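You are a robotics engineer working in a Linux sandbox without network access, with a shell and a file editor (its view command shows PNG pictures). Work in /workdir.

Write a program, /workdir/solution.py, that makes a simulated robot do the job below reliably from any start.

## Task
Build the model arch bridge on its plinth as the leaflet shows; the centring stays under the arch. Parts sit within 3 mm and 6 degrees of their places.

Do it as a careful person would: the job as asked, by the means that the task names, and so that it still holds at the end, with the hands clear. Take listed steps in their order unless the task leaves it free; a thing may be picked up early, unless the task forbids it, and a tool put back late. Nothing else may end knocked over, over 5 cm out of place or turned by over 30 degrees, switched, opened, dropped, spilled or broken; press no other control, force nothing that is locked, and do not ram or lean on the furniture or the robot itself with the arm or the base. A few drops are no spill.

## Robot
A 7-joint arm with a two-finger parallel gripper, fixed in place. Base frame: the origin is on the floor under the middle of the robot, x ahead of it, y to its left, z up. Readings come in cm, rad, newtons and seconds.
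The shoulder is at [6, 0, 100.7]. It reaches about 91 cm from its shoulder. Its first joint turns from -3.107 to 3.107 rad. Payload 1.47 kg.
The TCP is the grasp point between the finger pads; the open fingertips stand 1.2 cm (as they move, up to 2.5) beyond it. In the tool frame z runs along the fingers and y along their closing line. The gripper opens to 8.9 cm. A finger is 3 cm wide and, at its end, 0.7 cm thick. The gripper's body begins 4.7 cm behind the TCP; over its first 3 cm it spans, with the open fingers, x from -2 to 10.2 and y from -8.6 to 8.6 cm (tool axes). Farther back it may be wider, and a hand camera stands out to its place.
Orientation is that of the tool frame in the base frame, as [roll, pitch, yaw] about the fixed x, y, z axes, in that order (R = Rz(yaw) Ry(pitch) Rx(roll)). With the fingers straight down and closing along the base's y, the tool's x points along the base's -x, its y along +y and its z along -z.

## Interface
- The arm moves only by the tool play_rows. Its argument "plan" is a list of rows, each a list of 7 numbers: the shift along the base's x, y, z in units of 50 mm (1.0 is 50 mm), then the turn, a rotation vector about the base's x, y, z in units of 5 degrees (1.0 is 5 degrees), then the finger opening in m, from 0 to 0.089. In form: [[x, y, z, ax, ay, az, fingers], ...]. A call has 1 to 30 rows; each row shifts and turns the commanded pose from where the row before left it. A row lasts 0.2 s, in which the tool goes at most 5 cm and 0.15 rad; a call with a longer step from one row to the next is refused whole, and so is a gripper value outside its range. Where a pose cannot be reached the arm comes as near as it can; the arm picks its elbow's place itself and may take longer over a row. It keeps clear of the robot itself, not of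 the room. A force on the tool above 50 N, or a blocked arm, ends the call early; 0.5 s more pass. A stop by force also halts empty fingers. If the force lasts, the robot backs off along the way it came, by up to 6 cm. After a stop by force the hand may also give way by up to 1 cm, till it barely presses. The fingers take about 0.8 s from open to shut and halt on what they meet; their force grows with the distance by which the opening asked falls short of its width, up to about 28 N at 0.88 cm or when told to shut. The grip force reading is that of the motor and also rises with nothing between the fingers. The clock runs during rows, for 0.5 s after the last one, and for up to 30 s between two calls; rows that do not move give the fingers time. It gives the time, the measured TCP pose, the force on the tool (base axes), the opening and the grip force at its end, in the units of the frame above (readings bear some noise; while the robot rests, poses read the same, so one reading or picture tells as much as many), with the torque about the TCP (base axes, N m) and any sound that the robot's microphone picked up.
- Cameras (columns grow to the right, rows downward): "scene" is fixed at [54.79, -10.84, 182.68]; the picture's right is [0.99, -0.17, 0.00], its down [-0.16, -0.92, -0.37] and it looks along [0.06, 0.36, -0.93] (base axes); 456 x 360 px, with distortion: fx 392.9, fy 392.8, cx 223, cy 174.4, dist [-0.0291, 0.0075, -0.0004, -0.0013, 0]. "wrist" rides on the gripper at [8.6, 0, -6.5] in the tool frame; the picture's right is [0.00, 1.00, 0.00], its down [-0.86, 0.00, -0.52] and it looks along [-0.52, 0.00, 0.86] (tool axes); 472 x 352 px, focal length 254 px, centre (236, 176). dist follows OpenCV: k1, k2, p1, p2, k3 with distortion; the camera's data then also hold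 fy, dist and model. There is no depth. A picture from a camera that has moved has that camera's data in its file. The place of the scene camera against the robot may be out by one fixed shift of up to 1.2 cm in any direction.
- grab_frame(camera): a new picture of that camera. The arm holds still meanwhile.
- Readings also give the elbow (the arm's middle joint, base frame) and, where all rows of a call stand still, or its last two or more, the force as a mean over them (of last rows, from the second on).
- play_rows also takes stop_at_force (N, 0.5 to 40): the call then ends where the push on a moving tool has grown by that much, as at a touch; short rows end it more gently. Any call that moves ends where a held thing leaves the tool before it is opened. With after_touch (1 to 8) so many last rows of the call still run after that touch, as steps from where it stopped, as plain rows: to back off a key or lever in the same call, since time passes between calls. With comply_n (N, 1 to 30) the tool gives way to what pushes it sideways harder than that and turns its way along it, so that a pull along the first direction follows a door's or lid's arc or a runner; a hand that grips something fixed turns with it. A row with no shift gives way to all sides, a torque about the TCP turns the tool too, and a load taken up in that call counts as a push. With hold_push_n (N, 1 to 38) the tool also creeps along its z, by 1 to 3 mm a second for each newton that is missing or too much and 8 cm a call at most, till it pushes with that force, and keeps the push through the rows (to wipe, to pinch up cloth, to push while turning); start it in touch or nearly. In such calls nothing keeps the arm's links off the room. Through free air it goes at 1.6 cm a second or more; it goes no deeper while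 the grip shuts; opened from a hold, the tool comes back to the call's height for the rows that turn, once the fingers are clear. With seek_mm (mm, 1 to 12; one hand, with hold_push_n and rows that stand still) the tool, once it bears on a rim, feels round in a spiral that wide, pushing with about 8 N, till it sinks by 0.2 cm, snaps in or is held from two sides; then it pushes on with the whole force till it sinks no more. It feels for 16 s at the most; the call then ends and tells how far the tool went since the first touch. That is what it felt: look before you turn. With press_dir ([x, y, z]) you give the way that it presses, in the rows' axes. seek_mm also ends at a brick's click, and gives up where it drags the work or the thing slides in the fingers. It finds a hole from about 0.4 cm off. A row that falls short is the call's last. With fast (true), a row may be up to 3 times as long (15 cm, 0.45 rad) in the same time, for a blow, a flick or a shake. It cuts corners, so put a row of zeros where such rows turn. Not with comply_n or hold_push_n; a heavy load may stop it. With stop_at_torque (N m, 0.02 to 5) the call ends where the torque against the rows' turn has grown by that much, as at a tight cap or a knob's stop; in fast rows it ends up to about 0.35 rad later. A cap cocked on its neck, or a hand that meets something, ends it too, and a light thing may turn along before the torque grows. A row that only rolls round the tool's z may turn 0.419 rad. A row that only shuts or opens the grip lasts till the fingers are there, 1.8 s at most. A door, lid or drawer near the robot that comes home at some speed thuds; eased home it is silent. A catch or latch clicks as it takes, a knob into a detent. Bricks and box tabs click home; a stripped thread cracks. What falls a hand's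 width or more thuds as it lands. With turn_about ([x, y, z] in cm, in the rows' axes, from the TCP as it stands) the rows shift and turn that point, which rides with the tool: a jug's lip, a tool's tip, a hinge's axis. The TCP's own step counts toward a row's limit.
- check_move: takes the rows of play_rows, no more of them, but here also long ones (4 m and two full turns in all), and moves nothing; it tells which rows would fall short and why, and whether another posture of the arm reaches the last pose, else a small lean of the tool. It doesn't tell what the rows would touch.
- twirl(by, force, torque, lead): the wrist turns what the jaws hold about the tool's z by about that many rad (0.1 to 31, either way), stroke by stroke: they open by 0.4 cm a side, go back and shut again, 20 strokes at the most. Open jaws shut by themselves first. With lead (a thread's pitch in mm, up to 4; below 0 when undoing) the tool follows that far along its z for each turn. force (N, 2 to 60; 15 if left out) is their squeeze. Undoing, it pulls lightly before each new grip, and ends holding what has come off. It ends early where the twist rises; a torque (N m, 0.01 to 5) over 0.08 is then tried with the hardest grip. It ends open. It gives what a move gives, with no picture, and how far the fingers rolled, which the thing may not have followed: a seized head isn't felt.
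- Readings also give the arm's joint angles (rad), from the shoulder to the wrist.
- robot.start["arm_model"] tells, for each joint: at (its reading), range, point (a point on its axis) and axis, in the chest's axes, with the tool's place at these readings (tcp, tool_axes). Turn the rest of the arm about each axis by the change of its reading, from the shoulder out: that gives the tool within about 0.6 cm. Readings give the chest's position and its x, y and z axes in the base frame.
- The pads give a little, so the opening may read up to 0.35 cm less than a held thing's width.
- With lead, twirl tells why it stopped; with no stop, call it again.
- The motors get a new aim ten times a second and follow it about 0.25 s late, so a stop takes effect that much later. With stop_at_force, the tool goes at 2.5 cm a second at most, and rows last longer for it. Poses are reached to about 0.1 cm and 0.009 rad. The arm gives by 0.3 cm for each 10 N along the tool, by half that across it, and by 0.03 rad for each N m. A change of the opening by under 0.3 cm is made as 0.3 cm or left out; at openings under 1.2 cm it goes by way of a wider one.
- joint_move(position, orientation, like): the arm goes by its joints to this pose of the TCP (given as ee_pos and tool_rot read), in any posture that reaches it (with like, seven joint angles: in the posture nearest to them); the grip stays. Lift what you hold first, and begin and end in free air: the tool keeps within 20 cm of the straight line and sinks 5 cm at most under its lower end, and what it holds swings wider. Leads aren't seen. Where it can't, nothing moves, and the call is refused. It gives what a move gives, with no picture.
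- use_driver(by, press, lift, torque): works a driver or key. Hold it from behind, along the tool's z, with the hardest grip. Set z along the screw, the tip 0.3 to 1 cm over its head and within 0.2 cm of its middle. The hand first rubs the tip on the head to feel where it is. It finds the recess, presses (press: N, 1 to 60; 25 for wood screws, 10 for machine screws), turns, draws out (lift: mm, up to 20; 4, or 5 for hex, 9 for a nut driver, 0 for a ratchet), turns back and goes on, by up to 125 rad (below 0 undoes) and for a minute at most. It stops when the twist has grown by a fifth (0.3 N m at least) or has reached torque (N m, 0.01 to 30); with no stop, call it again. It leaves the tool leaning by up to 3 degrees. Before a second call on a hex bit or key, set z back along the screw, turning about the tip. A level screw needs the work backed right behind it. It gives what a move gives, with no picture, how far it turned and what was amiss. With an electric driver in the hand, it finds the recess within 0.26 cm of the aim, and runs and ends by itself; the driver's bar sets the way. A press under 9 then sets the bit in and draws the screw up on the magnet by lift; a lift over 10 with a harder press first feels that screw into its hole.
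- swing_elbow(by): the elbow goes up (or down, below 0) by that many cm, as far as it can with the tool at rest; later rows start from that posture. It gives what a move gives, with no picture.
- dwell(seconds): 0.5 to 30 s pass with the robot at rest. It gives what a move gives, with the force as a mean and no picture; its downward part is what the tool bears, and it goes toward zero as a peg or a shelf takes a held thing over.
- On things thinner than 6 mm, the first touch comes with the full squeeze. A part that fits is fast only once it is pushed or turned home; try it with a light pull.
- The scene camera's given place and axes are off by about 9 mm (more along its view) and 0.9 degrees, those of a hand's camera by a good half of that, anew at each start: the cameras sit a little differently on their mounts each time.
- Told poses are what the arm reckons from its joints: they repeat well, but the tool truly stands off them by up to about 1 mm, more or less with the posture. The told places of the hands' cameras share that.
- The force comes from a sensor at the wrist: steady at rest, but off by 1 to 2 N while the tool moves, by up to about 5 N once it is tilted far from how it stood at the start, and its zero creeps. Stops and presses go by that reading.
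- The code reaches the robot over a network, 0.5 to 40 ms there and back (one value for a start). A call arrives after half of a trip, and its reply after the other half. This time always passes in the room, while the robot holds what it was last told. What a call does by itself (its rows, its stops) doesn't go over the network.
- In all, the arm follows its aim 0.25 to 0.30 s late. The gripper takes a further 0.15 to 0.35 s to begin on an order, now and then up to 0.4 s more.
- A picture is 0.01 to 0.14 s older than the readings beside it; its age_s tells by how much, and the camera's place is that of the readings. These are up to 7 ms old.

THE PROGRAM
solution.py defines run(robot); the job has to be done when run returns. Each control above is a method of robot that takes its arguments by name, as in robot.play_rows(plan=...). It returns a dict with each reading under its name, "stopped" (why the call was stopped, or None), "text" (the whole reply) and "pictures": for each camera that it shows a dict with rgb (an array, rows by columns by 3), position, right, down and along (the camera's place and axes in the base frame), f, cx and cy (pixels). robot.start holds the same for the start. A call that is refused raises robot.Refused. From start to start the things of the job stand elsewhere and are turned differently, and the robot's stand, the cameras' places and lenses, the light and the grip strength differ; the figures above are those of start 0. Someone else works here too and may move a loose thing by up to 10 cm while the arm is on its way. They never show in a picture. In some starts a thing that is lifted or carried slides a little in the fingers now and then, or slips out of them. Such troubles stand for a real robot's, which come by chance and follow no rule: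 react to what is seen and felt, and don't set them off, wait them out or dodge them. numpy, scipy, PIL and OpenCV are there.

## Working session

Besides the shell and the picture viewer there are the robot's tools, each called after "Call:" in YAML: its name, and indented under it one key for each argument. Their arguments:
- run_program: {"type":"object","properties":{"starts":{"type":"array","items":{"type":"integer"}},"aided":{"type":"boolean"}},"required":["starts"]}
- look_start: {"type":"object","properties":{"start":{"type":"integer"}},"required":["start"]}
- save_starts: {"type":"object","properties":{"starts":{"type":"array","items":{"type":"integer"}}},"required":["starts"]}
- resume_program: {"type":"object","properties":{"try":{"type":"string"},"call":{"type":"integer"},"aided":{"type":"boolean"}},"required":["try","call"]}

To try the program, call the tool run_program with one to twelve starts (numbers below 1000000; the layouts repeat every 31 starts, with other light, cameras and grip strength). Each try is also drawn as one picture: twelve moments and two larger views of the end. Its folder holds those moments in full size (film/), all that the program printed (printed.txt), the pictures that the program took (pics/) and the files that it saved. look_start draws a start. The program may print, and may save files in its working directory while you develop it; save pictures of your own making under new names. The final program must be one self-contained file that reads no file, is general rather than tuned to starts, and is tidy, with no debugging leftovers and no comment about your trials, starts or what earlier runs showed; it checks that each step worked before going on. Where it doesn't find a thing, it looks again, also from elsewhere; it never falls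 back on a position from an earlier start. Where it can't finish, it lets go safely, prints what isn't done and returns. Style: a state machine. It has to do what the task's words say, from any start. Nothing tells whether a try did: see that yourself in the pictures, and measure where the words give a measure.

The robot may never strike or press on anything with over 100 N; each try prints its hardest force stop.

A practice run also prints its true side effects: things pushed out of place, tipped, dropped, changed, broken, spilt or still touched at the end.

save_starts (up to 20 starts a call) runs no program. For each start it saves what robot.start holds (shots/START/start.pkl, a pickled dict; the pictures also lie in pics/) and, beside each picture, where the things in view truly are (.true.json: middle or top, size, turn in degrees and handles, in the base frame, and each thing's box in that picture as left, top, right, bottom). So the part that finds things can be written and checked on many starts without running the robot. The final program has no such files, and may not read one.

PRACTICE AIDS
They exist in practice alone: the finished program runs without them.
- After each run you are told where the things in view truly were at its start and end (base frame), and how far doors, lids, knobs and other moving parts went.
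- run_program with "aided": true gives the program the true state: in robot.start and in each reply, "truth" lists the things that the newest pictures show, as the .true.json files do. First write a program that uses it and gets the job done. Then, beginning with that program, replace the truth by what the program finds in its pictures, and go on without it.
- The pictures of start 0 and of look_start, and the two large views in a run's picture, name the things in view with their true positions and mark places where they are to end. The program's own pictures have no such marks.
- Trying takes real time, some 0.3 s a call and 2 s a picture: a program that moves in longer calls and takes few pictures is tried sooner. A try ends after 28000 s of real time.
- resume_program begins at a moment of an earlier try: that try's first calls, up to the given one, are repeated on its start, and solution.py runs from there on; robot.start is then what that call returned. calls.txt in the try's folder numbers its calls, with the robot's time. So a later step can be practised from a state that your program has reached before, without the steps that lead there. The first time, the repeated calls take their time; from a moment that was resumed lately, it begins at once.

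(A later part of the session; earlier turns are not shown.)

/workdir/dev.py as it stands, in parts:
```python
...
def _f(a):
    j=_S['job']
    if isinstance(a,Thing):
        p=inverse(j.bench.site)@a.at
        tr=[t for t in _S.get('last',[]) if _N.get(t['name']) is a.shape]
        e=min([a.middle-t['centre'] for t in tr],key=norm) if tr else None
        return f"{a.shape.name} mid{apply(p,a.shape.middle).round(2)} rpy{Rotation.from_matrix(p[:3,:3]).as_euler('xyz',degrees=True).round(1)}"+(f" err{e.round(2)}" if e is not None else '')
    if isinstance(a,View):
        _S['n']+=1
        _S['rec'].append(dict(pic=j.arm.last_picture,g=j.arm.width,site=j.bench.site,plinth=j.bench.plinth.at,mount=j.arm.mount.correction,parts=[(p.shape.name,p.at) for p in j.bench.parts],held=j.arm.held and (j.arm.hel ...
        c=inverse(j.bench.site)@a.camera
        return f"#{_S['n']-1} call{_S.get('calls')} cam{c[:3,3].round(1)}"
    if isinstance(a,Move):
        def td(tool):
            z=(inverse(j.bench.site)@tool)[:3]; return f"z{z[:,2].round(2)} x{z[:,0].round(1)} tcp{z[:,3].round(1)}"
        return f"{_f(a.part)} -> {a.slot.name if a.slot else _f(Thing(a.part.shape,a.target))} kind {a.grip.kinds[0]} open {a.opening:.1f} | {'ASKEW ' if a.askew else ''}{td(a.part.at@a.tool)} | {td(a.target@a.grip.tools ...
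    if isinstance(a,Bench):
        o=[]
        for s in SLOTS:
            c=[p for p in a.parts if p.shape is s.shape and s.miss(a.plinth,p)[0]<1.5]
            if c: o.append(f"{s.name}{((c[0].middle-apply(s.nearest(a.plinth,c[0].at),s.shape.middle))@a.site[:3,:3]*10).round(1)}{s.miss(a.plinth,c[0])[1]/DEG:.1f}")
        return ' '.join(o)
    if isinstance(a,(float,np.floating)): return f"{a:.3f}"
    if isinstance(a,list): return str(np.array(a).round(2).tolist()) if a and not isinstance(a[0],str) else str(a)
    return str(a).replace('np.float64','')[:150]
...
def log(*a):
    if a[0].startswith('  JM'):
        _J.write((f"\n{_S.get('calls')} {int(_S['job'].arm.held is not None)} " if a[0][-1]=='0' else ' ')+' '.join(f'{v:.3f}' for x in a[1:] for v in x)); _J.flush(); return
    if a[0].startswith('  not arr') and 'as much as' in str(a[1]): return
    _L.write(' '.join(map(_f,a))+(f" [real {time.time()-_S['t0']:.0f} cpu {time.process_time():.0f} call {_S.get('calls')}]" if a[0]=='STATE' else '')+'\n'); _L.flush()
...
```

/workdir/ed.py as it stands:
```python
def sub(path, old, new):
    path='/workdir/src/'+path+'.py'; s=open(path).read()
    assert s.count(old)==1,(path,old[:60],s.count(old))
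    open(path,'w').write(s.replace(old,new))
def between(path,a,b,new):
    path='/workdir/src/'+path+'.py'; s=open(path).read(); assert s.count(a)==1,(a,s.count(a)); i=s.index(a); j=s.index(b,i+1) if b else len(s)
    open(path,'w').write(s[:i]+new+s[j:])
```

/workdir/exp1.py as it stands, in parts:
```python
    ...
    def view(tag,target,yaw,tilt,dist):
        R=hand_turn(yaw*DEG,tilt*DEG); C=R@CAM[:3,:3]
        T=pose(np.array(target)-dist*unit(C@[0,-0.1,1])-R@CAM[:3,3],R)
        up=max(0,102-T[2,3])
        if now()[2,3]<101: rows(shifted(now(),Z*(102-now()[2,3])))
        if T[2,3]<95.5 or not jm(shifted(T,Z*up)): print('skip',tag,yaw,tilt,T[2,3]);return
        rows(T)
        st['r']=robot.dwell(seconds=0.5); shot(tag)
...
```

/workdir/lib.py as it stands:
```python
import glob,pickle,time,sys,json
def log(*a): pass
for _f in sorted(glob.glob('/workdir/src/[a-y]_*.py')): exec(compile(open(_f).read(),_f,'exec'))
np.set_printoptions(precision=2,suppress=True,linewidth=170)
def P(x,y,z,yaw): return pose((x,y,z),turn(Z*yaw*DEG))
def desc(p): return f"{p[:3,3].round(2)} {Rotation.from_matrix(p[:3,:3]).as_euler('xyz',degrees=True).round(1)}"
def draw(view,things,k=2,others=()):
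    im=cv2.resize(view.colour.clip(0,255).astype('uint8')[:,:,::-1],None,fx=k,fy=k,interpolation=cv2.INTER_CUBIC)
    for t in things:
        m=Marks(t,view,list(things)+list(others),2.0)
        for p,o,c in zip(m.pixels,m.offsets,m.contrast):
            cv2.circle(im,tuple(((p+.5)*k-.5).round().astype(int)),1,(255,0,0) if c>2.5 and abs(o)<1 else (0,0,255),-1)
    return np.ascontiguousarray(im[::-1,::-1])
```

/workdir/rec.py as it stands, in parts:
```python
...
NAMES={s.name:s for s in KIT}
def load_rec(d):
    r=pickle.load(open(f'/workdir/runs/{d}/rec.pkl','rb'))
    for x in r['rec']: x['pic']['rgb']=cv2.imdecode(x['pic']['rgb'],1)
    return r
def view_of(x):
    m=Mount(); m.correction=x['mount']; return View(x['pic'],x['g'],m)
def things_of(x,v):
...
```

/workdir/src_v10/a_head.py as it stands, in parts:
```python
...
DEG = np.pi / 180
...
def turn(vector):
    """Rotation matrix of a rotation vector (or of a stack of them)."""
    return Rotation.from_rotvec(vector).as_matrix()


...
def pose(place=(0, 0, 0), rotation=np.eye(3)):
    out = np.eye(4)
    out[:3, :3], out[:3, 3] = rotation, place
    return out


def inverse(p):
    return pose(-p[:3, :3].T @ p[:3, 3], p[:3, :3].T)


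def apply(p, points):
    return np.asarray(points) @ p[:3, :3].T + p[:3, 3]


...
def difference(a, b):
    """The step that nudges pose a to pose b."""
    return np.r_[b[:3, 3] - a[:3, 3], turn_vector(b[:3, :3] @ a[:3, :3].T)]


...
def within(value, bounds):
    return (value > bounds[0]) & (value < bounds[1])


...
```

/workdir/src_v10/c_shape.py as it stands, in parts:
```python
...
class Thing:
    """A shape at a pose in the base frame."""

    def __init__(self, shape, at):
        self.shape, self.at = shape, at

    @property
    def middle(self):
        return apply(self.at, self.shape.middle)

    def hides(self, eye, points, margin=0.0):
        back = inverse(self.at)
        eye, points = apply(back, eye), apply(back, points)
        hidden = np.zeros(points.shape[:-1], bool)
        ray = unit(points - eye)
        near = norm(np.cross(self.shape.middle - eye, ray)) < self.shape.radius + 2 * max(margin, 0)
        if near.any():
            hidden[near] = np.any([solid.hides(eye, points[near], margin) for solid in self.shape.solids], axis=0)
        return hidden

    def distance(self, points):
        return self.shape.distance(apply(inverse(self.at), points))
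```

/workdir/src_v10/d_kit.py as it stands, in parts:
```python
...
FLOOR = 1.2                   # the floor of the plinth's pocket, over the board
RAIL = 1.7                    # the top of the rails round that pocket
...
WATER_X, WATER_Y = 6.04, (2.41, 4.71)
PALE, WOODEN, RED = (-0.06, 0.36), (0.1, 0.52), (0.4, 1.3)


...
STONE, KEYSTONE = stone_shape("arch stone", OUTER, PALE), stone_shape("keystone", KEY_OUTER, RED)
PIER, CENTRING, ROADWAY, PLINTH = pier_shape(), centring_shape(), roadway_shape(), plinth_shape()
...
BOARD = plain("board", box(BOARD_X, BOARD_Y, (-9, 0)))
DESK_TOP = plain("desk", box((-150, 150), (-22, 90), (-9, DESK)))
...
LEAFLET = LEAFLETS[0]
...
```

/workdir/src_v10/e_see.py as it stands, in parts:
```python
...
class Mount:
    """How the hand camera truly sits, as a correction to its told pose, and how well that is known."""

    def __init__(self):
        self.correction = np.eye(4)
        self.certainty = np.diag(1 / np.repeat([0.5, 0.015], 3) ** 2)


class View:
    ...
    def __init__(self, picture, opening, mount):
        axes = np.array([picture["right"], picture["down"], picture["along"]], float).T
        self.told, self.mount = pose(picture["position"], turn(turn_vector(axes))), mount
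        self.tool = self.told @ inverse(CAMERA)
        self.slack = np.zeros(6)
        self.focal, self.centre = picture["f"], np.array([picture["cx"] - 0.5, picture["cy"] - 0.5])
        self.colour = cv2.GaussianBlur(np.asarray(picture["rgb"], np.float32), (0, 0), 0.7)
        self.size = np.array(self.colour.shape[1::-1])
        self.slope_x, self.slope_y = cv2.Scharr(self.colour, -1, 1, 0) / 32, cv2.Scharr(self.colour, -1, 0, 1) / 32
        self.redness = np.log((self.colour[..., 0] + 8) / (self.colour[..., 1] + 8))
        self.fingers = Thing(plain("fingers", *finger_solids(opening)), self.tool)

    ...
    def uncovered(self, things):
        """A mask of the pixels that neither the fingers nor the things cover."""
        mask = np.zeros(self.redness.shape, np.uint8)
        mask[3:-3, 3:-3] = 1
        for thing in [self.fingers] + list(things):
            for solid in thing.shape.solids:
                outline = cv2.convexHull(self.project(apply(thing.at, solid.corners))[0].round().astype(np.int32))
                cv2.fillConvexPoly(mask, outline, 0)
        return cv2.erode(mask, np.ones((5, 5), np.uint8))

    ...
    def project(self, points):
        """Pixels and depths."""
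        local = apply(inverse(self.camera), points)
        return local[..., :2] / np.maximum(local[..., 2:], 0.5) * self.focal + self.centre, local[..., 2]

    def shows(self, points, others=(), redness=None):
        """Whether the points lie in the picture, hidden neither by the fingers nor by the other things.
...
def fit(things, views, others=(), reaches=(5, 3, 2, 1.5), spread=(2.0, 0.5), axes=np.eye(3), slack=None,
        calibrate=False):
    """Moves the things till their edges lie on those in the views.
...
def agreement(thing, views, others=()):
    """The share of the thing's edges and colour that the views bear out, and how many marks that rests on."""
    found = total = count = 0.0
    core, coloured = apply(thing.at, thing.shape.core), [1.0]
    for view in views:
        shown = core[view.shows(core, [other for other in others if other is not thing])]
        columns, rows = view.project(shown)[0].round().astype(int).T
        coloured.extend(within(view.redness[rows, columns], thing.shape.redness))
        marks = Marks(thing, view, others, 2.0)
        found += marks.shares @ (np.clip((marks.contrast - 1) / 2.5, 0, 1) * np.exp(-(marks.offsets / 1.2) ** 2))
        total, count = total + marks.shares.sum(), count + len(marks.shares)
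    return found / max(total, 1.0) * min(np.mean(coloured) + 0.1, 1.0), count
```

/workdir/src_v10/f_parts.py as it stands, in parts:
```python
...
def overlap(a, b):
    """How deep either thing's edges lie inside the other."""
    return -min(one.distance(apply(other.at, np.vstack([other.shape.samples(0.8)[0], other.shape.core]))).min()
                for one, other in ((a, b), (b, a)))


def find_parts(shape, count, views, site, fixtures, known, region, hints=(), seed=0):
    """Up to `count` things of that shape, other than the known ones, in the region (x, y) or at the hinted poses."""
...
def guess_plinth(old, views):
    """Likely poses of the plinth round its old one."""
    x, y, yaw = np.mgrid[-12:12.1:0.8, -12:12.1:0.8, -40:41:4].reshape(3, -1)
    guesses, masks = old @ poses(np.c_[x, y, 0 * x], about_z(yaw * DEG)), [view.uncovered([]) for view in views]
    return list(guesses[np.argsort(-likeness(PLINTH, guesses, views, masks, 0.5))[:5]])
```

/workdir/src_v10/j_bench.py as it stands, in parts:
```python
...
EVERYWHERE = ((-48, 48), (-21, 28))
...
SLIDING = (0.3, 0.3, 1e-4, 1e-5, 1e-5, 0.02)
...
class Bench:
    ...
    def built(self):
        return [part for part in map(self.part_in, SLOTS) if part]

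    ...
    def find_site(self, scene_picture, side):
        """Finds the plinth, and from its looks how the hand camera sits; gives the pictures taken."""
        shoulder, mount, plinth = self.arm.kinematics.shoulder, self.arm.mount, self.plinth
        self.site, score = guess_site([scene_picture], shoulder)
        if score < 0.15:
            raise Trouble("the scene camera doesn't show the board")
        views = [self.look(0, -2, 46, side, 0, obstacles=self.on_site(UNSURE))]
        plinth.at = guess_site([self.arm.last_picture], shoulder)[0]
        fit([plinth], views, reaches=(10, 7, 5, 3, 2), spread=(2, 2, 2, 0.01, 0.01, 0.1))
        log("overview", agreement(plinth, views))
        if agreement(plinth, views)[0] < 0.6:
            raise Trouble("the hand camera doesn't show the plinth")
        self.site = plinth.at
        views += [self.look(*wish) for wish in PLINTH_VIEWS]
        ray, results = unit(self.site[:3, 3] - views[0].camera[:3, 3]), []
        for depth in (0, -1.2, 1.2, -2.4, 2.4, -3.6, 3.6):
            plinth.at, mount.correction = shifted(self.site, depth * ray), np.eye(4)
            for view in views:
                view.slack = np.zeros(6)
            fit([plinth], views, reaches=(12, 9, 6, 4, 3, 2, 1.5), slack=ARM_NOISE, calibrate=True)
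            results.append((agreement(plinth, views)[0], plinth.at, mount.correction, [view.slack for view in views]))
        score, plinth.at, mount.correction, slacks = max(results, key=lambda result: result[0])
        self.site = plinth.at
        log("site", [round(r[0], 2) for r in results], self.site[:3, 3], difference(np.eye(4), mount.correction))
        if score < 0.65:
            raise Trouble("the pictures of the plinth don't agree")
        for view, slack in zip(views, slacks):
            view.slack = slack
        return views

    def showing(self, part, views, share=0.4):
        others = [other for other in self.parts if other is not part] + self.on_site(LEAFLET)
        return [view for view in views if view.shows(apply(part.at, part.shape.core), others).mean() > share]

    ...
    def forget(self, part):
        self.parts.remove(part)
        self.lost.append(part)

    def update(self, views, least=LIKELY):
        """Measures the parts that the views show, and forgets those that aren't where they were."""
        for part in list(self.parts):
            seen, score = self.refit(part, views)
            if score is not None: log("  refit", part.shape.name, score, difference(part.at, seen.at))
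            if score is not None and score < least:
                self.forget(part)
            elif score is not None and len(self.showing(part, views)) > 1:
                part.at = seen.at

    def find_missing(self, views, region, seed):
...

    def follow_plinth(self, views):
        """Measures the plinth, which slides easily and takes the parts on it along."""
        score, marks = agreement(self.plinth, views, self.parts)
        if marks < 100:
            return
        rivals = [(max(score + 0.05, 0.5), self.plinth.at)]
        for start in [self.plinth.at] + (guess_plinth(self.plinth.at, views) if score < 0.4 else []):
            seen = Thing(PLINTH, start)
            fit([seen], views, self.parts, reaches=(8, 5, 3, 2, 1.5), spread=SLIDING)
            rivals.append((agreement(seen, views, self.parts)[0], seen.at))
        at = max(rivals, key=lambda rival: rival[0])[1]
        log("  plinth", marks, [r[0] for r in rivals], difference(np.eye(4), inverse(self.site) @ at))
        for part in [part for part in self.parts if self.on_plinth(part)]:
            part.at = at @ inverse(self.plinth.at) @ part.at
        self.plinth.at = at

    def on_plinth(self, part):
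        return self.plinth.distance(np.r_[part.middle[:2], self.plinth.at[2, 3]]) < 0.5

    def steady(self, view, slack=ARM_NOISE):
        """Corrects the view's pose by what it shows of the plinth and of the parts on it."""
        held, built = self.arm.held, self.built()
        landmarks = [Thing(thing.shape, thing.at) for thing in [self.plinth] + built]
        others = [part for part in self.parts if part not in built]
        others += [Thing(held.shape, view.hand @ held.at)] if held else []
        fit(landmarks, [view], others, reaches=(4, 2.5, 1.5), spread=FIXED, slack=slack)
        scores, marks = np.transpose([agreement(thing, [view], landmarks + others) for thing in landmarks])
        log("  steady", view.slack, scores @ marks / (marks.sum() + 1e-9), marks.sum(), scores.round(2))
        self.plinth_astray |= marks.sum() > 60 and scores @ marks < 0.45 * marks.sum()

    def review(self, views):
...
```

```bash
cd /workdir && grep -hE "EMULATED DROP|^found roadway" runs/032_start60006[1-5]/log.txt | cut -c1-78 | uniq | head -40; for s in 600062; do echo == $s; sed -n '/EMULATED DROP 3/,$p' runs/032_start$s/log.txt | grep -E "^(EMUL|TROUBLE|found|MOVE|misses)|refused|not arr" | cut -c1-190 | uniq | head -30; done; echo == 600064; sed -n '/EMULATED DROP 1/,$p' runs/032_start600064/log.txt | grep -E "^(EMUL|STATE|TROUBLE|found|MOVE)|  plinth|picture" | cut -c1-150 | grep -vE "picture #[0-9]*[1-9] " | head -36
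```

```text
found roadway mid[ -0.02 -13.04   0.93] rpy[   0.9    0.1 -179.1] err[-0.03 -0
EMULATED DROP 1 roadway mid[ 0.49 -5.39 14.77] rpy[  -0.1    0.  -178.8] err[-
found roadway mid[ 0.62 -6.32  1.81] rpy[-27.3  -0.1 179.5] err[-0.02 -0.03 -0
EMULATED DROP 2 roadway mid[-0.41 -2.76 14.68] rpy[ 0.2 -0.2 -3. ] err[-2.27 -
found roadway mid[-0.66 -5.67  1.85] rpy[-154.5   -0.1   -0.8] err[-0.07 -0.06
found roadway mid[  0.   -13.05   0.97] rpy[-0.7 -0.   1. ] err[ 0.06 -0.09  0
EMULATED DROP 1 roadway mid[-0.76 -3.4  14.84] rpy[-0.3  0.   1. ] err[-3.01 -
found roadway mid[ 0.08 -7.46  1.72] rpy[-159.4    0.    -2.1] err[ 0.05 -0.07
EMULATED DROP 2 roadway mid[ 0.24 -6.79 14.88] rpy[   0.2    0.1 -179. ] err[-
found roadway mid[ 0.17 -8.83  0.93] rpy[  -0.6   -0.  -179.9] err[ 0.06 -0.01
found roadway mid[ 0.94 -9.27  0.95] rpy[  -0.6    0.1 -176.8] err[-0.01  0.03
EMULATED DROP 3 roadway mid[-0.4  -2.21 14.84] rpy[   0.4    0.1 -177.6] err[-
found roadway mid[-0.13 -6.11  1.95] rpy[156.8   0.1 179. ] err[0.05 0.04 0.18
found roadway mid[ -0.01 -13.03   0.91] rpy[   0.4    0.1 -179. ] err[0.02 0. 
EMULATED DROP 1 roadway mid[ 0.74 -4.73 14.92] rpy[  0.2   0.1 179.7] err[-2.7
found roadway mid[ 0.47 -6.2   1.86] rpy[-29.9   0.1 180. ] err[-0.    0.07  0
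EMULATED DROP 2 roadway mid[ 0.2  -6.25 14.83] rpy[  0.1   0.1 177.9] err[-4.3
found roadway mid[ 0.74 -7.23  1.42] rpy[-16.2  -0.  179.8] err[ 0.06 -0.04  0
found roadway mid[ -0.01 -13.04   0.94] rpy[   0.5    0.  -179.1] err[-0.1  -0
EMULATED DROP 1 roadway mid[-0.34 -3.46 14.87] rpy[  0.2   0.1 179.8] err[-2.6
found roadway mid[-48.57  21.88   7.13] rpy[-13.2  33.6  68.4] err[-15.26  53.
found roadway mid[-48.53  22.66   6.89] rpy[-23.1  27.6  51.5] err[-14.68  53.
found roadway mid[ -0.02 -13.02   0.95] rpy[   0.4    0.1 -179. ] err[-0.06  0
EMULATED DROP 1 roadway mid[ 0.06 -2.92 14.72] rpy[ -0.2   0.  177.5] err[-2.0
found roadway mid[-0.47 -6.93  1.84] rpy[ 154.6    0.1 -173.6] err[-0.08 -0.03
EMULATED DROP 2 roadway mid[ 0.02 -4.96 14.59] rpy[ 0.1 -0.2  1.2] err[-3.41 -
found roadway mid[ 0.08 -5.99  1.97] rpy[33.6 -0.2 -0.5] err[-0.01 -0.06  0.02
EMULATED DROP 3 roadway mid[ 0.26 -7.13 14.72] rpy[-0.  -0.1  2.3] err[-5.08 -
found roadway mid[-0.13 -7.38  0.94] rpy[ 1.   0.  -0.7] err[-0.05  0.01  0.09
== 600062
EMULATED DROP 3 roadway mid[-0.4  -2.21 14.84] rpy[   0.4    0.1 -177.6] err[-1.82 -1.32  0.48]
TROUBLE emulated drop
found roadway mid[-0.13 -6.11  1.95] rpy[156.8   0.1 179. ] err[0.05 0.04 0.18]
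found pier mid[-10.14   0.12   6.52] rpy[ -0.4   0.  179.3] err[ 0.01 -0.01  0.07]
found pier mid[10.06 -0.02  6.54] rpy[-0.  -0.1 -0.6] err[ 0.07 -0.02  0.09]
found centring mid[44.71 24.04  2.46] rpy[-135.9   -2.6   -9. ] err[ 48.73 -14.4   -1.83]
found keystone mid[-0.08  0.09  9.14] rpy[-0.   0.1 -0.4] err[ 0.04 -0.    0.09]
found arch stone mid[-3.66  0.15  8.19] rpy[ -0.2 -25.    0.3] err[-0.06  0.05  0.13]
found arch stone mid[3.56 0.16 8.21] rpy[ 0.1 24.5 -0.3] err[ 0.08 -0.02  0.06]
found arch stone mid[6.54 0.02 6.04] rpy[-0.2 47.3 -0.5] err[ 0.1  -0.02  0.09]
found arch stone mid[-6.57 -0.03  6.15] rpy[ -0.7 -45.3   2.9] err[-0.05 -0.02  0.19]
MOVE keystone mid[-0.08  0.09  9.14] rpy[-0.   0.1 -0.4] err[ 0.04 -0.    0.09] -> keystone mid[-22.    -3.     1.61] rpy[  0.   0. -60.] err[-17.7   13.23  -7.45] kind 17 open 6.2 | z[ 0.17
misses left pier[-1.   0.3  0.2]0.3 right pier[ 0.9 -0.   0.4]0.3 left lower stone[-0.7 -1.   1.2]3.8 right lower stone[1.1 0.2 0.2]0.8 left upper stone[-0.9  1.   0.3]1.2 right upper stone[
MOVE arch stone mid[3.56 0.16 8.21] rpy[ 0.1 24.5 -0.3] err[ 0.08 -0.02  0.06] -> arch stone mid[22.   -3.    1.81] rpy[-0. 78. 30.] err[  8.96 -13.03  -4.15] kind 48 open 6.2 | z[ 0.58 -0. 
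  not arrived None [-0.212  0.141 -0.571 -0.002  0.001 -0.002]
TROUBLE the arch stone can't be let down
  not arrived None [-0.329 -0.073 -0.684 -0.01   0.01   0.003]
TROUBLE the arch stone can't be let down
  not arrived None [-0.106  0.091 -0.417 -0.007 -0.004  0.002]
TROUBLE the arch stone can't be let down
  not arrived None [-0.201  0.097 -0.414 -0.002  0.006  0.004]
TROUBLE the arch stone can't be let down
  not arrived None [-0.076 -0.047 -0.462 -0.005  0.018  0.001]
TROUBLE the arch stone can't be let down
misses left pier[-1.   0.3  0.2]0.3 left lower stone[-0.7 -1.   1.2]3.8 left upper stone[-0.9  1.   0.3]1.2
found pier mid[14.81 10.67  3.39] rpy[-89.8  22.3 -86.6] err[0.07 0.04 0.16]
found arch stone mid[-4.89 -0.45  4.23] rpy[-179.    45.     0.1] err[ 0.05 -0.    0.07]
found arch stone mid[-0.77  0.05  2.59] rpy[0.3 0.7 0.3] err[0.03 0.05 0.03]
found arch stone mid[27.96 -0.58  1.84] rpy[ -0.2  79.7 172.4] err[ 0.11 -0.    0.09]
found centring mid[-14.27 -18.48   3.67] rpy[-163.    -9.6  177. ] err[-39.6   11.49  -2.82]
== 600064
EMULATED DROP 1 roadway mid[-0.34 -3.46 14.87] rpy[  0.2   0.1 179.8] err[-2.64 -2.36  0.49]
TROUBLE emulated drop
STATE recover 1012.300 [real 1745 cpu 137 call 774]
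STATE inspect 1013.300 [real 1746 cpu 137 call 775]
  plinth 359.000 [0.5, 0.29, 0.23, 0.22, 0.09, 0.17, 0.1] [-0.009  0.08   0.    -0.    -0.    -0.003]
STATE survey 1049.700 [real 1810 cpu 145 call 812]
picture #100 call841 cam[ 29.  -25.   29.8]
  plinth 1036.000 [0.5, 0.35, 0.48, 0.48, 0.48, 0.48, 0.48] [-0.009  0.08   0.    -0.    -0.    -0.003]
picture #110 call916 cam[10.5 -9.4 26.7]
  plinth 1037.000 [0.65, 0.65] [-0.009  0.08   0.    -0.    -0.    -0.003]
picture #120 call987 cam[-43.4   3.1  33.4]
picture #130 call1092 cam[ -0.8 -10.6  29.3]
  plinth 1135.000 [0.5, 0.42] [-0.009  0.08   0.    -0.    -0.    -0.003]
found roadway mid[-48.57  21.88   7.13] rpy[-13.2  33.6  68.4] err[-15.26  53.19   5.39]
STATE choose 1355.300 [real 2264 cpu 178 call 1092]
MOVE roadway mid[-48.57  21.88   7.13] rpy[-13.2  33.6  68.4] err[-15.26  53.19   5.39] -> roadway mid[-24.   -3.    2.3] rpy[-50.   0.  60.] err[-15.
STATE approach 1355.300 [real 2276 cpu 189 call 1092]
TROUBLE a part is no longer where it was
STATE recover 1381.000 [real 2301 cpu 189 call 1100]
STATE inspect 1384.800 [real 2307 cpu 189 call 1102]
STATE survey 1422.200 [real 2366 cpu 194 call 1142]
picture #140 call1179 cam[26.4 -0.  37. ]
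  plinth 1047.000 [0.5, 0.39, 0.5, 0.47, 0.47, 0.47, 0.45] [ 0.04   2.55   0.    -0.    -0.    -0.003]
found roadway mid[-48.53  22.66   6.89] rpy[-23.1  27.6  51.5] err[-14.68  53.72   5.15]
picture #150 call1259 cam[36.  -7.1 36.9]
  plinth 1554.000 [0.5, 0.3, 0.39, 0.3, 0.3, 0.27, 0.42] [ 0.04   2.55   0.    -0.    -0.    -0.003]
picture #160 call1329 cam[16.4 -0.4 32.6]
  plinth 1523.000 [0.5, 0.31, 0.36, 0.39, 0.31, 0.39, 0.39] [ 0.04   2.55   0.    -0.    -0.    -0.003]
picture #170 call1439 cam[-31.7  -8.6  33.5]
picture #180 call1528 cam[ 6.   3.4 29.2]
  plinth 1709.000 [0.5, 0.31, 0.42, 0.37, 0.43, 0.42, 0.37] [ 0.04   2.55   0.    -0.    -0.    -0.003]
found centring mid[-16.01 -17.64   2.94] rpy[141.8 -11.2   8.6] err[-23.89  -1.4   -1.37]
STATE give_up 1896.600 [real 3110 cpu 321 call 1528]
```

```bash
cd /workdir && sed -n '/^MOVE arch stone mid\[3.56/,$p' runs/032_start600062/log.txt | grep -vE "steady|refit|rivals|best spot" | cut -c1-250 | head -42; sed -n '/^MOVE arch stone mid\[3.56/,$p' runs/032_start600062/log.txt | grep -oE "picture #[0-9]+" | head -6 | tr '\n' ' '; python - <<'E'
from PIL import Image
im=Image.open('runs/032_start600062/film.png'); print(im.size); im.crop((0,400,1280,1000)).save('v/f.png')
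E
```

```text
MOVE arch stone mid[3.56 0.16 8.21] rpy[ 0.1 24.5 -0.3] err[ 0.08 -0.02  0.06] -> arch stone mid[22.   -3.    1.81] rpy[-0. 78. 30.] err[  8.96 -13.03  -4.15] kind 48 open 6.2 | z[ 0.58 -0.   -0.81] x[ 0.8 -0.   0.6] tcp[2.6 0.2 9.5] | z[-0.27 -0.15 
STATE approach 1917.800 [real 3303 cpu 360 call 1430]
  route 1 0 1.500
picture #155 call1435 cam[-0.9 -0.1 28.8]
  part arch stone mid[3.55 0.16 8.21] rpy[ 0.1 24.3 -0.3] err[ 0.07 -0.01  0.06] 0.877
picture #156 call1438 cam[ 3.1 -0.1 23.1]
  part arch stone mid[3.52 0.14 8.21] rpy[ 0.2 24.3 -0.4] err[ 0.03 -0.01  0.06] 0.724
STATE take 1942.300 [real 3339 cpu 361 call 1439]
  width 4.390 28.000 [-0.7 -1.2  1.5]
picture #157 call1443 cam[ 5.5 -0.1 22.9]
  held [0.94] [ 0.051  0.009 -0.055  0.004 -0.003 -0.003]
STATE put_aside 1946.300 [real 3353 cpu 361 call 1443]
  access [0.575] [6.19]
  carry 3.665 0.000 1.000
  route 3 4 1.500
  not arrived None [-0.212  0.141 -0.571 -0.002  0.001 -0.002]
TROUBLE the arch stone can't be let down
STATE recover 1954.900 [real 3387 cpu 361 call 1451]
STATE put_aside 1960.300 [real 3402 cpu 361 call 1453]
  access [0.579] [6.19]
  carry 3.555 0.000 1.000
  route 1 4 1.500
  not arrived None [-0.329 -0.073 -0.684 -0.01   0.01   0.003]
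TROUBLE the arch stone can't be let down
STATE recover 1970.700 [real 3436 cpu 367 call 1457]
STATE put_aside 1975.900 [real 3448 cpu 368 call 1459]
  access [0.584] [6.19]
  carry 3.570 0.000 1.000
  route 1 4 1.500
  not arrived None [-0.106  0.091 -0.417 -0.007 -0.004  0.002]
TROUBLE the arch stone can't be let down
STATE recover 1985.300 [real 3476 cpu 374 call 1462]
STATE put_aside 1990.700 [real 3487 cpu 374 call 1464]
  access [0.585] [6.19]
  carry 3.550 0.000 1.000
  route 1 4 1.500
  not arrived None [-0.201  0.097 -0.414 -0.002  0.006  0.004]
TROUBLE the arch stone can't be let down
STATE recover 2000.500 [real 3515 cpu 382 call 1466]
STATE put_aside 2005.800 [real 3526 cpu 382 call 1468]
  access [0.584] [6.19]
  carry 3.545 0.000 1.000
picture #155 picture #156 picture #157 picture #158 picture #159 picture #160 (1280, 1000)
```

View /workdir/v/f.png

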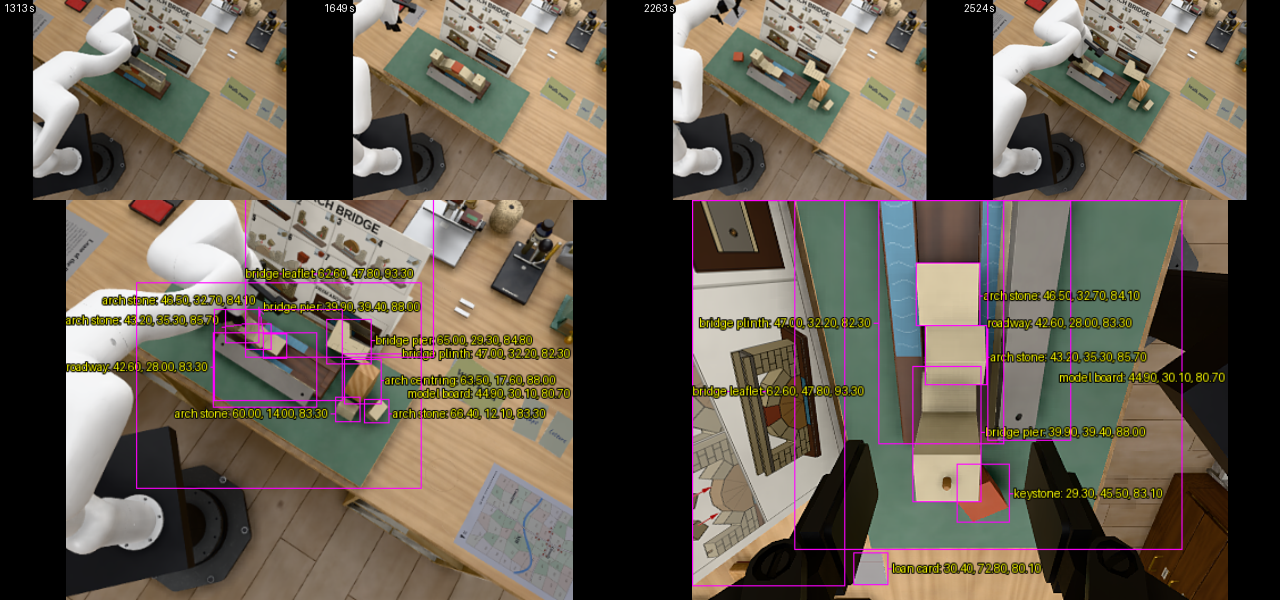

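```bash
cd /workdir
sed -n '/EMULATED DROP 3/,/^MOVE/p' runs/032_start600062/log.txt | grep -E "STATE|plinth|refit|picture|steady" | awk '/picture/{p=$2;next} /refit/{printf "%s %s ", substr($2,1,4),$(($2=="arch")?4:3);next} /steady/{split($0,a,"] ");split(a[2],b," ");printf "st%s ",b[1];next} {print ""; print p,substr($0,1,130)}' | head -24; echo; echo ======; sed -n '/EMULATED DROP 1/,/^MOVE/p' runs/032_start600064/log.txt | grep -E "STATE|plinth|refit|picture|steady" | awk '/picture/{p=$2;next} /refit/{printf "%s %s ", substr($2,1,4),$(($2=="arch")?4:3);next} /steady/{split($0,a,"] ");split(a[2],b," ");printf "st%s ",b[1];next} {print ""; print p,substr($0,1,130)}' | head -16; python rec.py 032_start600064 95 96 104 106 >/dev/null
```

```text
 STATE recover 1599.600 [real 2811 cpu 281 call 1183]

 STATE survey 1600.600 [real 2812 cpu 281 call 1184]

#138   plinth 1031.000 [0.5, 0.48, 0.48, 0.48, 0.44, 0.47, 0.58] [-0.051  1.074  0.001 -0.    -0.    -0.018]
st0.541 st0.434 st0.461 st0.738 st0.354 st0.441 st0.350 st0.338 st0.271 st0.453 st0.423 pier 0.338 pier 0.719 cent 0.455 arch 0.103 arch 0.128 arch 0.253 arch 0.363 keys 0.255 
#149   plinth 1315.000 [0.5, 0.41, 0.53, 0.53, 0.41, 0.53, 0.29] [-0.033  0.034  0.002  0.     0.    -0.005]
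st0.565 st0.730 st0.621 st0.891 st0.783 st0.584 st0.766 st0.619 st0.457 st0.391 st0.434 pier 0.313 road 0.651 
#149 STATE choose 1835.600 [real 3166 cpu 337 call 1389]

======

 STATE recover 1012.300 [real 1745 cpu 137 call 774]

 STATE inspect 1013.300 [real 1746 cpu 137 call 775]

#94   plinth 359.000 [0.5, 0.29, 0.23, 0.22, 0.09, 0.17, 0.1] [-0.009  0.08   0.    -0.    -0.    -0.003]
st0.526 st0.673 pier 0.938 pier 0.893 cent 0.610 arch 0.835 arch 0.921 keys 0.888 pier 0.863 pier 0.860 cent 0.610 arch 0.835 arch 0.875 arch 0.830 keys 0.841 
#97 STATE survey 1049.700 [real 1810 cpu 145 call 812]

#108   plinth 1036.000 [0.5, 0.35, 0.48, 0.48, 0.48, 0.48, 0.48] [-0.009  0.08   0.    -0.    -0.    -0.003]
st0.889 st0.882 st0.720 st0.841 st0.835 st0.701 st0.642 st0.674 st0.637 st0.677 st0.668 pier 0.897 pier 0.889 cent 0.664 arch 0.728 arch 0.895 arch 0.876 arch 0.935 keys 0.896 
#119   plinth 1037.000 [0.65, 0.65] [-0.009  0.08   0.    -0.    -0.    -0.003]
st0.656 st0.950 st0.712 st0.881 st0.780 st0.794 st0.895 st0.782 st0.705 st0.808 st0.804 pier 0.914 pier 0.943 arch 0.943 arch 0.898 arch 0.907 keys 0.907 
#130   plinth 1135.000 [0.5, 0.42] [-0.009  0.08   0.    -0.    -0.    -0.003]
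st0.833 st0.716 st0.803 st0.558 st0.721 st0.582 st0.617 st0.673 st0.580 st0.699 st0.688 pier 0.879 pier 0.933 cent 0.712 arch 0.857 arch 0.934 arch 0.890 arch 0.914 keys 0.815 
#130 STATE choose 1355.300 [real 2264 cpu 178 call 1092]
```

View /workdir/v/rec.png

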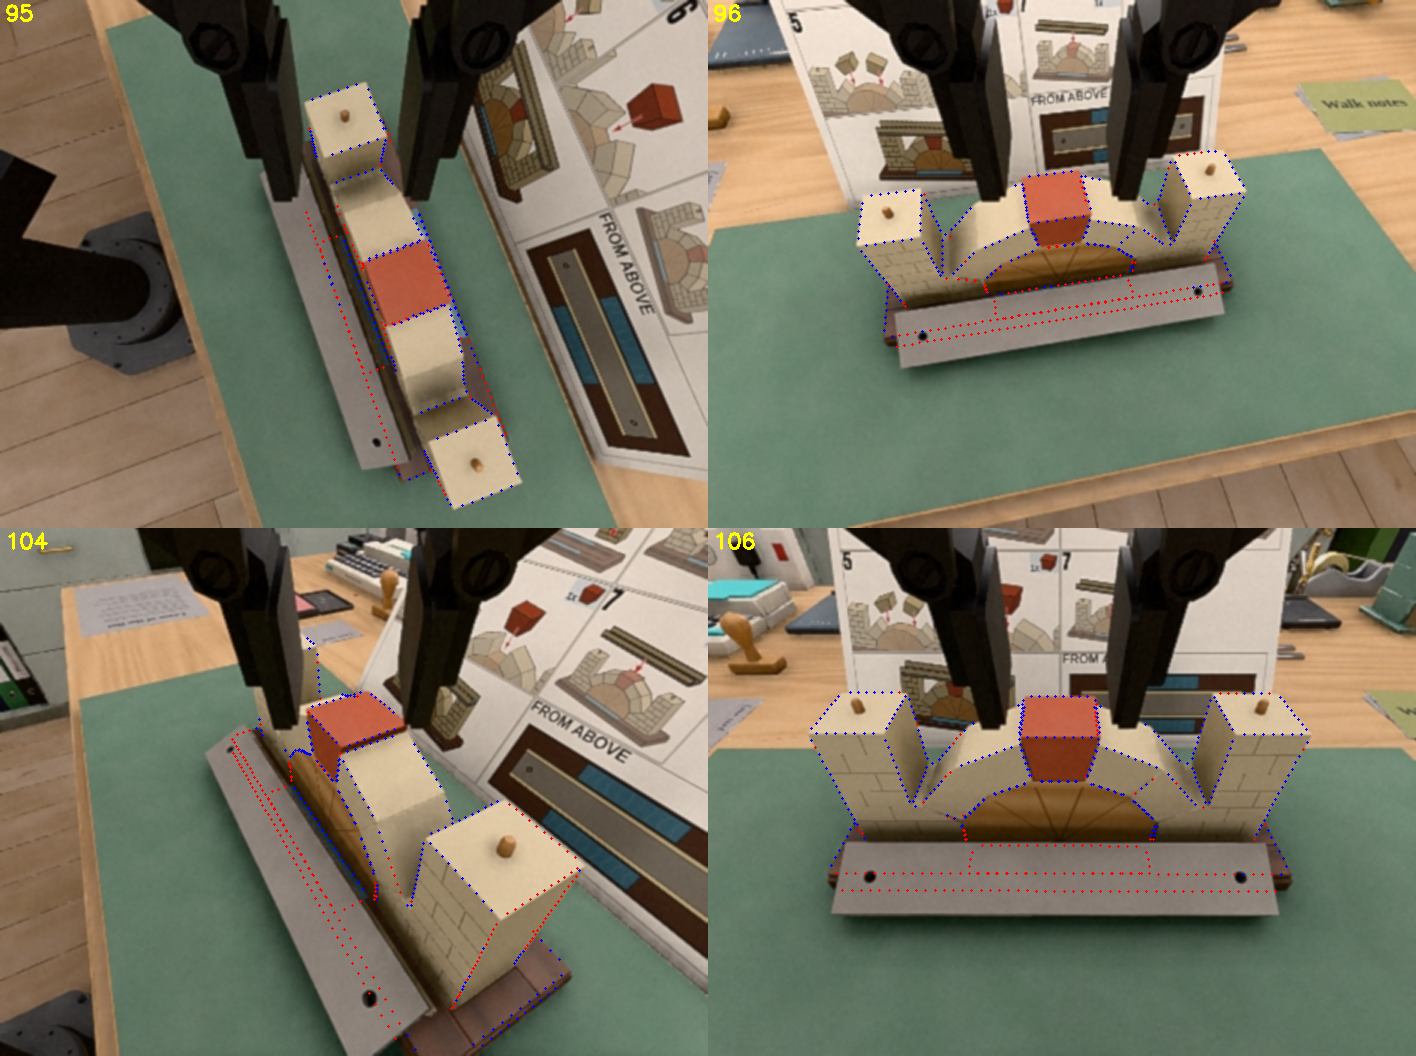

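```bash
cd /workdir && grep -hE "^MOVE roadway.*kind (30[0-9]|34[0-9]|32[0-9]|36[0-9]|4[0-9][0-9]) " runs/032_start60006[1-5]/log.txt | cut -c1-70; cat src/f_find.py; python - <<'E'
from ed import *
# A: colour cast
sub('e_see','''    """How the hand camera truly sits, as a correction to its told pose, and how well that is known."""

    def __init__(self):
        self.correction = np.eye(4)
''','''    """How the hand camera truly sits (a correction to its told pose), how well that is known, and its colour cast."""

    def __init__(self):
        self.correction, self.cast = np.eye(4), 0.0
''')
sub('e_see','''        self.redness = np.log((self.colour[..., 0] + 8) / (self.colour[..., 1] + 8))
''','''        self.red_to_green = np.log((self.colour[..., 0] + 8) / (self.colour[..., 1] + 8))
''')
sub('e_see','''        mask = np.zeros(self.redness.shape, np.uint8)
''','''        mask = np.zeros(self.colour.shape[:2], np.uint8)
''')
sub('e_see','''    @property
    def camera(self):
''','''    @property
    def redness(self):
        return self.red_to_green - self.mount.cast

    def redness_at(self, points, others=()):
        """The redness of those of the points that show."""
        columns, rows = self.project(points[self.shows(points, others)])[0].round().astype(int).T
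        return self.redness[rows, columns]

    @property
    def camera(self):
''')
sub('e_see','''        shown = core[view.shows(core, [other for other in others if other is not thing])]
        columns, rows = view.project(shown)[0].round().astype(int).T
        coloured.extend(within(view.redness[rows, columns], thing.shape.redness))
''','''        redness = view.redness_at(core, [other for other in others if other is not thing])
        coloured.extend(within(redness, thing.shape.redness))
''')
open('src/e_see.py','a').write('''

def joint_agreement(things, views, others):
    """The same for several things as one."""
    scores, marks = np.transpose([agreement(thing, views, things + others) for thing in things])
    return scores @ marks / max(marks.sum(), 1), marks.sum()


def colour_cast(plinth, views):
    """How much redder the views are than in neutral light, going by the plinth's water and wood."""
    water = [(x, y, RAIL) for x in range(-5, 6) for y in (-3.5, 3.5)]
    wood = [(x, y, FLOOR) for x in range(-12, 13) for y in (-1, 0, 1)]
    shades = [np.median(np.concatenate([view.redness_at(apply(plinth.at, patch)) for view in views]))
              for patch in (water, wood)]
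    return 0.8 * (np.mean(shades) - PLINTH_REDNESS)
''')
sub('d_kit','''PALE, WOODEN, RED = (-0.06, 0.36), (0.1, 0.52), (0.4, 1.3)
''','''PALE, WOODEN, RED = (-0.08, 0.34), (0.1, 0.52), (0.38, 1.3)      # bounds of the log of red to green
PLINTH_REDNESS = -0.035       # the mean of that for the plinth's water and wood
''')
sub('j_bench','''            view.slack = slack
        return views
''','''            view.slack = slack
        mount.cast = colour_cast(plinth, views)
        log("cast", mount.cast)
        return views
''')
# E: plinth tracked with its load
between('j_bench','''    def follow_plinth(self, views):''','''    def on_plinth(self, part):''','''    def follow_plinth(self, views):
        """Measures the plinth, which slides easily and takes the parts on it along."""
        load = [self.plinth] + [part for part in self.parts if self.on_plinth(part)]

        def moved_to(at):
            return [Thing(thing.shape, at @ inverse(self.plinth.at) @ thing.at) for thing in load]

        def rival(at):
            return joint_agreement(moved_to(at), views, [part for part in self.parts if part not in load])[0], at

        if agreement(self.plinth, views, self.parts)[1] < 100:
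            return
        score = rival(self.plinth.at)[0]
        rivals = [(max(score + 0.05, 0.5), self.plinth.at)]
        for start in [self.plinth.at] + (guess_plinth(self.plinth.at, views) if score < 0.4 else []):
            seen = Thing(PLINTH, start)
            fit([seen], views, self.parts, reaches=(8, 5, 3, 2, 1.5), spread=SLIDING)
            rivals.append(rival(seen.at))
        for thing, moved in zip(load, moved_to(max(rivals, key=lambda rival: rival[0])[1])):
            thing.at = moved.at
        log("  plinth", [r[0] for r in rivals], difference(np.eye(4), inverse(self.site) @ self.plinth.at))

''')
sub('j_bench','''        scores, marks = np.transpose([agreement(thing, [view], landmarks + others) for thing in landmarks])
        log("  steady", view.slack, scores @ marks / (marks.sum() + 1e-9), marks.sum(), scores.round(2))
        self.plinth_astray |= marks.sum() > 60 and scores @ marks < 0.45 * marks.sum()
''','''        score, marks = joint_agreement(landmarks, [view], others)
        log("  steady", view.slack, score, marks)
        self.plinth_astray |= marks > 60 and score < 0.45
''')
sub('j_bench','''        """Measures the parts that the views show, and forgets those that aren't where they were."""
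''','''        """Measures the parts that the views show, and forgets those that aren't where they were.

        The centring is half hidden once it bears stones, but can't have gone while they are in their places.
        """
''')
sub('j_bench','''            if score is not None and score < least:
                self.forget(part)
            elif score is not None and len(self.showing(part, views)) > 1:
                part.at = seen.at
''','''            if score is None:
                continue
            if score >= least:
                part.at = seen.at if len(self.showing(part, views)) > 1 else part.at
            elif part.shape is not CENTRING or all(other.shape is not STONE for other in self.built()):
                self.forget(part)
''')
E
cat ed.py; sed -n 1,132p src/c_shape.py | grep -n "core\|def " ; sed -i "s/mount=j.arm.mount.correction,/mount=j.arm.mount.correction,cast=j.arm.mount.cast,/" dev.py; sed -i "s/m.correction=x\['mount'\];/m.correction=x['mount']; m.cast=x.get('cast',0.);/" rec.py
cat > t_x.py <<'E'
from lib import *
import lib,rec
r=rec.load_rec('032_start600064')['rec']; x=r[108]; site=x['site']
views=[rec.view_of(y) for y in r[98:109]]; parts=[Thing(rec.NAMES[n],a) for n,a in x['parts']]
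fix=[Thing(s,site) for s in(BOARD,DESK_TOP)]+[Thing(PLINTH,x['plinth']),Thing(LEAFLET,site@pose(4*Y))]
lib.log=print
for roll in (150,155,160):
    t=Thing(ROADWAY,site@pose((-.3,-5.2,1.85),turn(X*(180+180-roll)*DEG))@pose(-ROADWAY.middle)); fit([t],views,parts,reaches=(8,5,3,2,1.5),spread=(.5,.2))
    print(desc(inverse(site)@t.at@pose(ROADWAY.middle)),agreement(t,views,parts),[round(overlap(t,o),2) for o in fix+parts])
print([(q['name'],q.get('centre'),q.get('tilt')) for q in x['truth'] if q['name']=='roadway'])
for seed in range(3): print([desc(inverse(site)@p.at@pose(ROADWAY.middle)) for p in find_parts(ROADWAY,1,views,site,fix,parts,EVERYWHERE,(),seed)])
E
python t_x.py
```

```text
MOVE roadway mid[-23.48  -8.51   0.89] rpy[-179.8   -0.5  104.9] err[-
MOVE roadway mid[24.04 -8.11  0.96] rpy[-180.    -0.4   90. ] err[ 0.0
MOVE roadway mid[ 0.17 -8.83  0.93] rpy[  -0.6   -0.  -179.9] err[ 0.0
MOVE roadway mid[24.37 -8.09  1.03] rpy[-178.3    0.2  105.2] err[-0.0


# ---------------------------------------------------------------- finding the board

def board_template():
    """Points in the site frame, with the weight that green and that blue has at each."""
    rows = []
    for x in np.arange(-37.5, 38, 3):
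        for y in np.arange(-20.5, 15, 2.9):
            on_board = BOARD_X[0] < x < BOARD_X[1] and BOARD_Y[0] < y < BOARD_Y[1]
            if abs(x) < 15 and abs(y) < 4.5:
                rows.append((x, y, RAIL, -1.5, 0))
            elif not (abs(x) < 17 and -16 < y < 6):
                rows.append((x, y, 0, 1 if on_board else -1, 0))
    for x in np.arange(-8.25, 9, 1.5):
        for y in (-5.8, -4.2, -3.0, -1.5, 1.5, 3.0, 4.2, 5.8):
            water = abs(x) < WATER_X and WATER_Y[0] < abs(y) < WATER_Y[1]
            rows.append((x, y, RAIL, 0, 3 if water else -1.5))
    return np.array(rows)


def guess_site(pictures, shoulder):
    """Where the green board with the blue river on its plinth fits the pictures best, and how well (0 to 1)."""
    template, random = board_template(), np.random.default_rng(0)
    cameras, seeds = [], []
    for picture in pictures:
        lens = np.array([[picture["f"], 0, picture["cx"]], [0, picture["f"], picture["cy"]], [0, 0, 1]])
        image = cv2.undistort(np.asarray(picture["rgb"]), lens, np.array(picture.get("dist", np.zeros(5)), float))
        red, green, blue = np.log(cv2.GaussianBlur(image.astype(np.float32), (0, 0), 1) + 12).transpose(2, 0, 1)
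        is_blue = np.clip((blue - red - 0.15) / 0.1, 0, 1) * np.clip((blue - green + 0.1) / 0.1, 0, 1)
        is_green = np.clip((green - red - 0.03) / 0.1, 0, 1) * np.clip((green - blue) / 0.05, 0, 1) * (1 - is_blue)
        maps = cv2.GaussianBlur(np.dstack([is_green, is_blue]), (0, 0), 1.5)
        maps[[0, -1]] = maps[:, [0, -1]] = 0
        matrix = lens @ np.array([picture["right"], picture["down"], picture["along"]])
        cameras.append((maps, matrix, np.asarray(picture["position"])))
        chance = (is_green + 10 * is_blue + 1e-6).ravel().astype(float)
        rows, columns = np.divmod(random.choice(len(chance), 6000, p=chance / chance.sum()), image.shape[1])
        rays = np.c_[columns, rows, np.ones(len(rows))] @ np.linalg.inv(matrix).T
        drop = shoulder[2] + random.uniform(-40, 0, len(rays)) - picture["position"][2]
        places = picture["position"] + rays * (drop / np.minimum(rays[:, 2], -1e-3))[:, None]
        away = np.arctan2(places[:, 1] - shoulder[1], places[:, 0] - shoulder[0])
        seeds.append(np.c_[places, away - np.pi / 2 + random.uniform(-1.2, 1.2, len(rays))])
    guesses = np.vstack(seeds)
    guesses = guesses[norm(guesses[:, :3] - shoulder) < 110]
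    if not len(guesses):
        return np.eye(4), 0.0
    for spread in 4 * 0.75 ** np.arange(14):
        points = template[:, :3] @ about_z(guesses[:, 3]).transpose(0, 2, 1) + guesses[:, None, :3]
        scores = np.zeros(len(guesses))
        for maps, matrix, eye in cameras:
            pixels = (points - eye) @ matrix.T
            at = np.clip(pixels[..., :2] / np.maximum(pixels[..., 2:], 1), 0, np.array(maps.shape[1::-1]) - 1)
            scores += np.sum(maps[at[..., 1].astype(int), at[..., 0].astype(int)] * template[:, 3:], axis=(1, 2))
        best = guesses[np.argsort(-scores)[:60]]
        parents = np.repeat(best, 30, 0)
        noise = random.normal(size=(len(parents), 5)) * spread
        guesses = np.vstack([best, parents + noise[:, :4] * [0.6, 0.6, 0.3, 0.025]
                             + noise[:, 4:] * np.c_[unit(parents[:, :3] - cameras[-1][2]), np.zeros(len(parents))]])
    full = np.maximum(template[:, 3:], 0).sum() * len(cameras)
    return pose(best[0, :3], about_z(best[0, 3])), scores.max() / full
def sub(path, old, new):
    path='/workdir/src/'+path+'.py'; s=open(path).read()
    assert s.count(old)==1,(path,old[:60],s.count(old))
    open(path,'w').write(s.replace(old,new))
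def between(path,a,b,new):
    path='/workdir/src/'+path+'.py'; s=open(path).read(); assert s.count(a)==1,(a,s.count(a)); i=s.index(a); j=s.index(b,i+1) if b else len(s)
    open(path,'w').write(s[:i]+new+s[j:])
8:    def __init__(self, corners):
16:    def distance(self, points):
20:    def hides(self, eye, points, margin=0.0):
29:def box(xs, ys, zs):
33:def slab(outline, half):
38:def slab_edges(outline, half):
51:def box_edges(xs, ys, zs):
59:def drawn_edges(points, normal=Z, width=9.0):
65:def ring(x, z, radius, count=10):
72:    def __init__(self, name, solids, edges, redness=(-9, 9)):
80:        self.core = np.vstack([0.45 * s.middle + 0.55 * s.corners for s in solids if s.radius > 1.5])
85:    def distance(self, points):
88:    def resting_turns(self, tipping=0.0):
99:    def samples(self, spacing):
114:    def __init__(self, shape, at):
118:    def middle(self):
121:    def hides(self, eye, points, margin=0.0):
131:    def distance(self, points):
[-0.31 -5.13  1.82] [-151.1   -0.1   -0.3] (np.float64(0.7455166716842083), 1092.0) [np.float64(0.1), np.float64(-1.4), np.float64(-0.08), np.float64(-15.33), np.float64(-0.57), np.float64(-0.58), np.float64(-0.61), np.float64(-1.27), np.float64(-1.2), np.float64(-2.26), np.float64(-2.05), np.float64(-3.27)]
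[-0.33 -5.13  1.81] [-152.4   -0.1   -0.3] (np.float64(0.7415457491039511), 1083.0) [np.float64(0.09), np.float64(-1.41), np.float64(-0.02), np.float64(-15.61), np.float64(-0.59), np.float64(-0.61), np.float64(-0.62), np.float64(-1.23), np.float64(-1.18), np.float64(-2.3), np.float64(-2.1), np.float64(-3.19)]
[-0.33 -5.13  1.81] [-152.5   -0.1   -0.3] (np.float64(0.7394511507623823), 1081.0) [np.float64(0.09), np.float64(-1.41), np.float64(-0.02), np.float64(-15.64), np.float64(-0.59), np.float64(-0.62), np.float64(-0.62), np.float64(-1.23), np.float64(-1.17), np.float64(-2.3), np.float64(-2.1), np.float64(-3.19)]
[('roadway', [57.3, 21.7, 83.3], 154)]
rivals roadway 1286 []
[]
rivals roadway 1286 []
[]
rivals roadway 1286 []
[]
```

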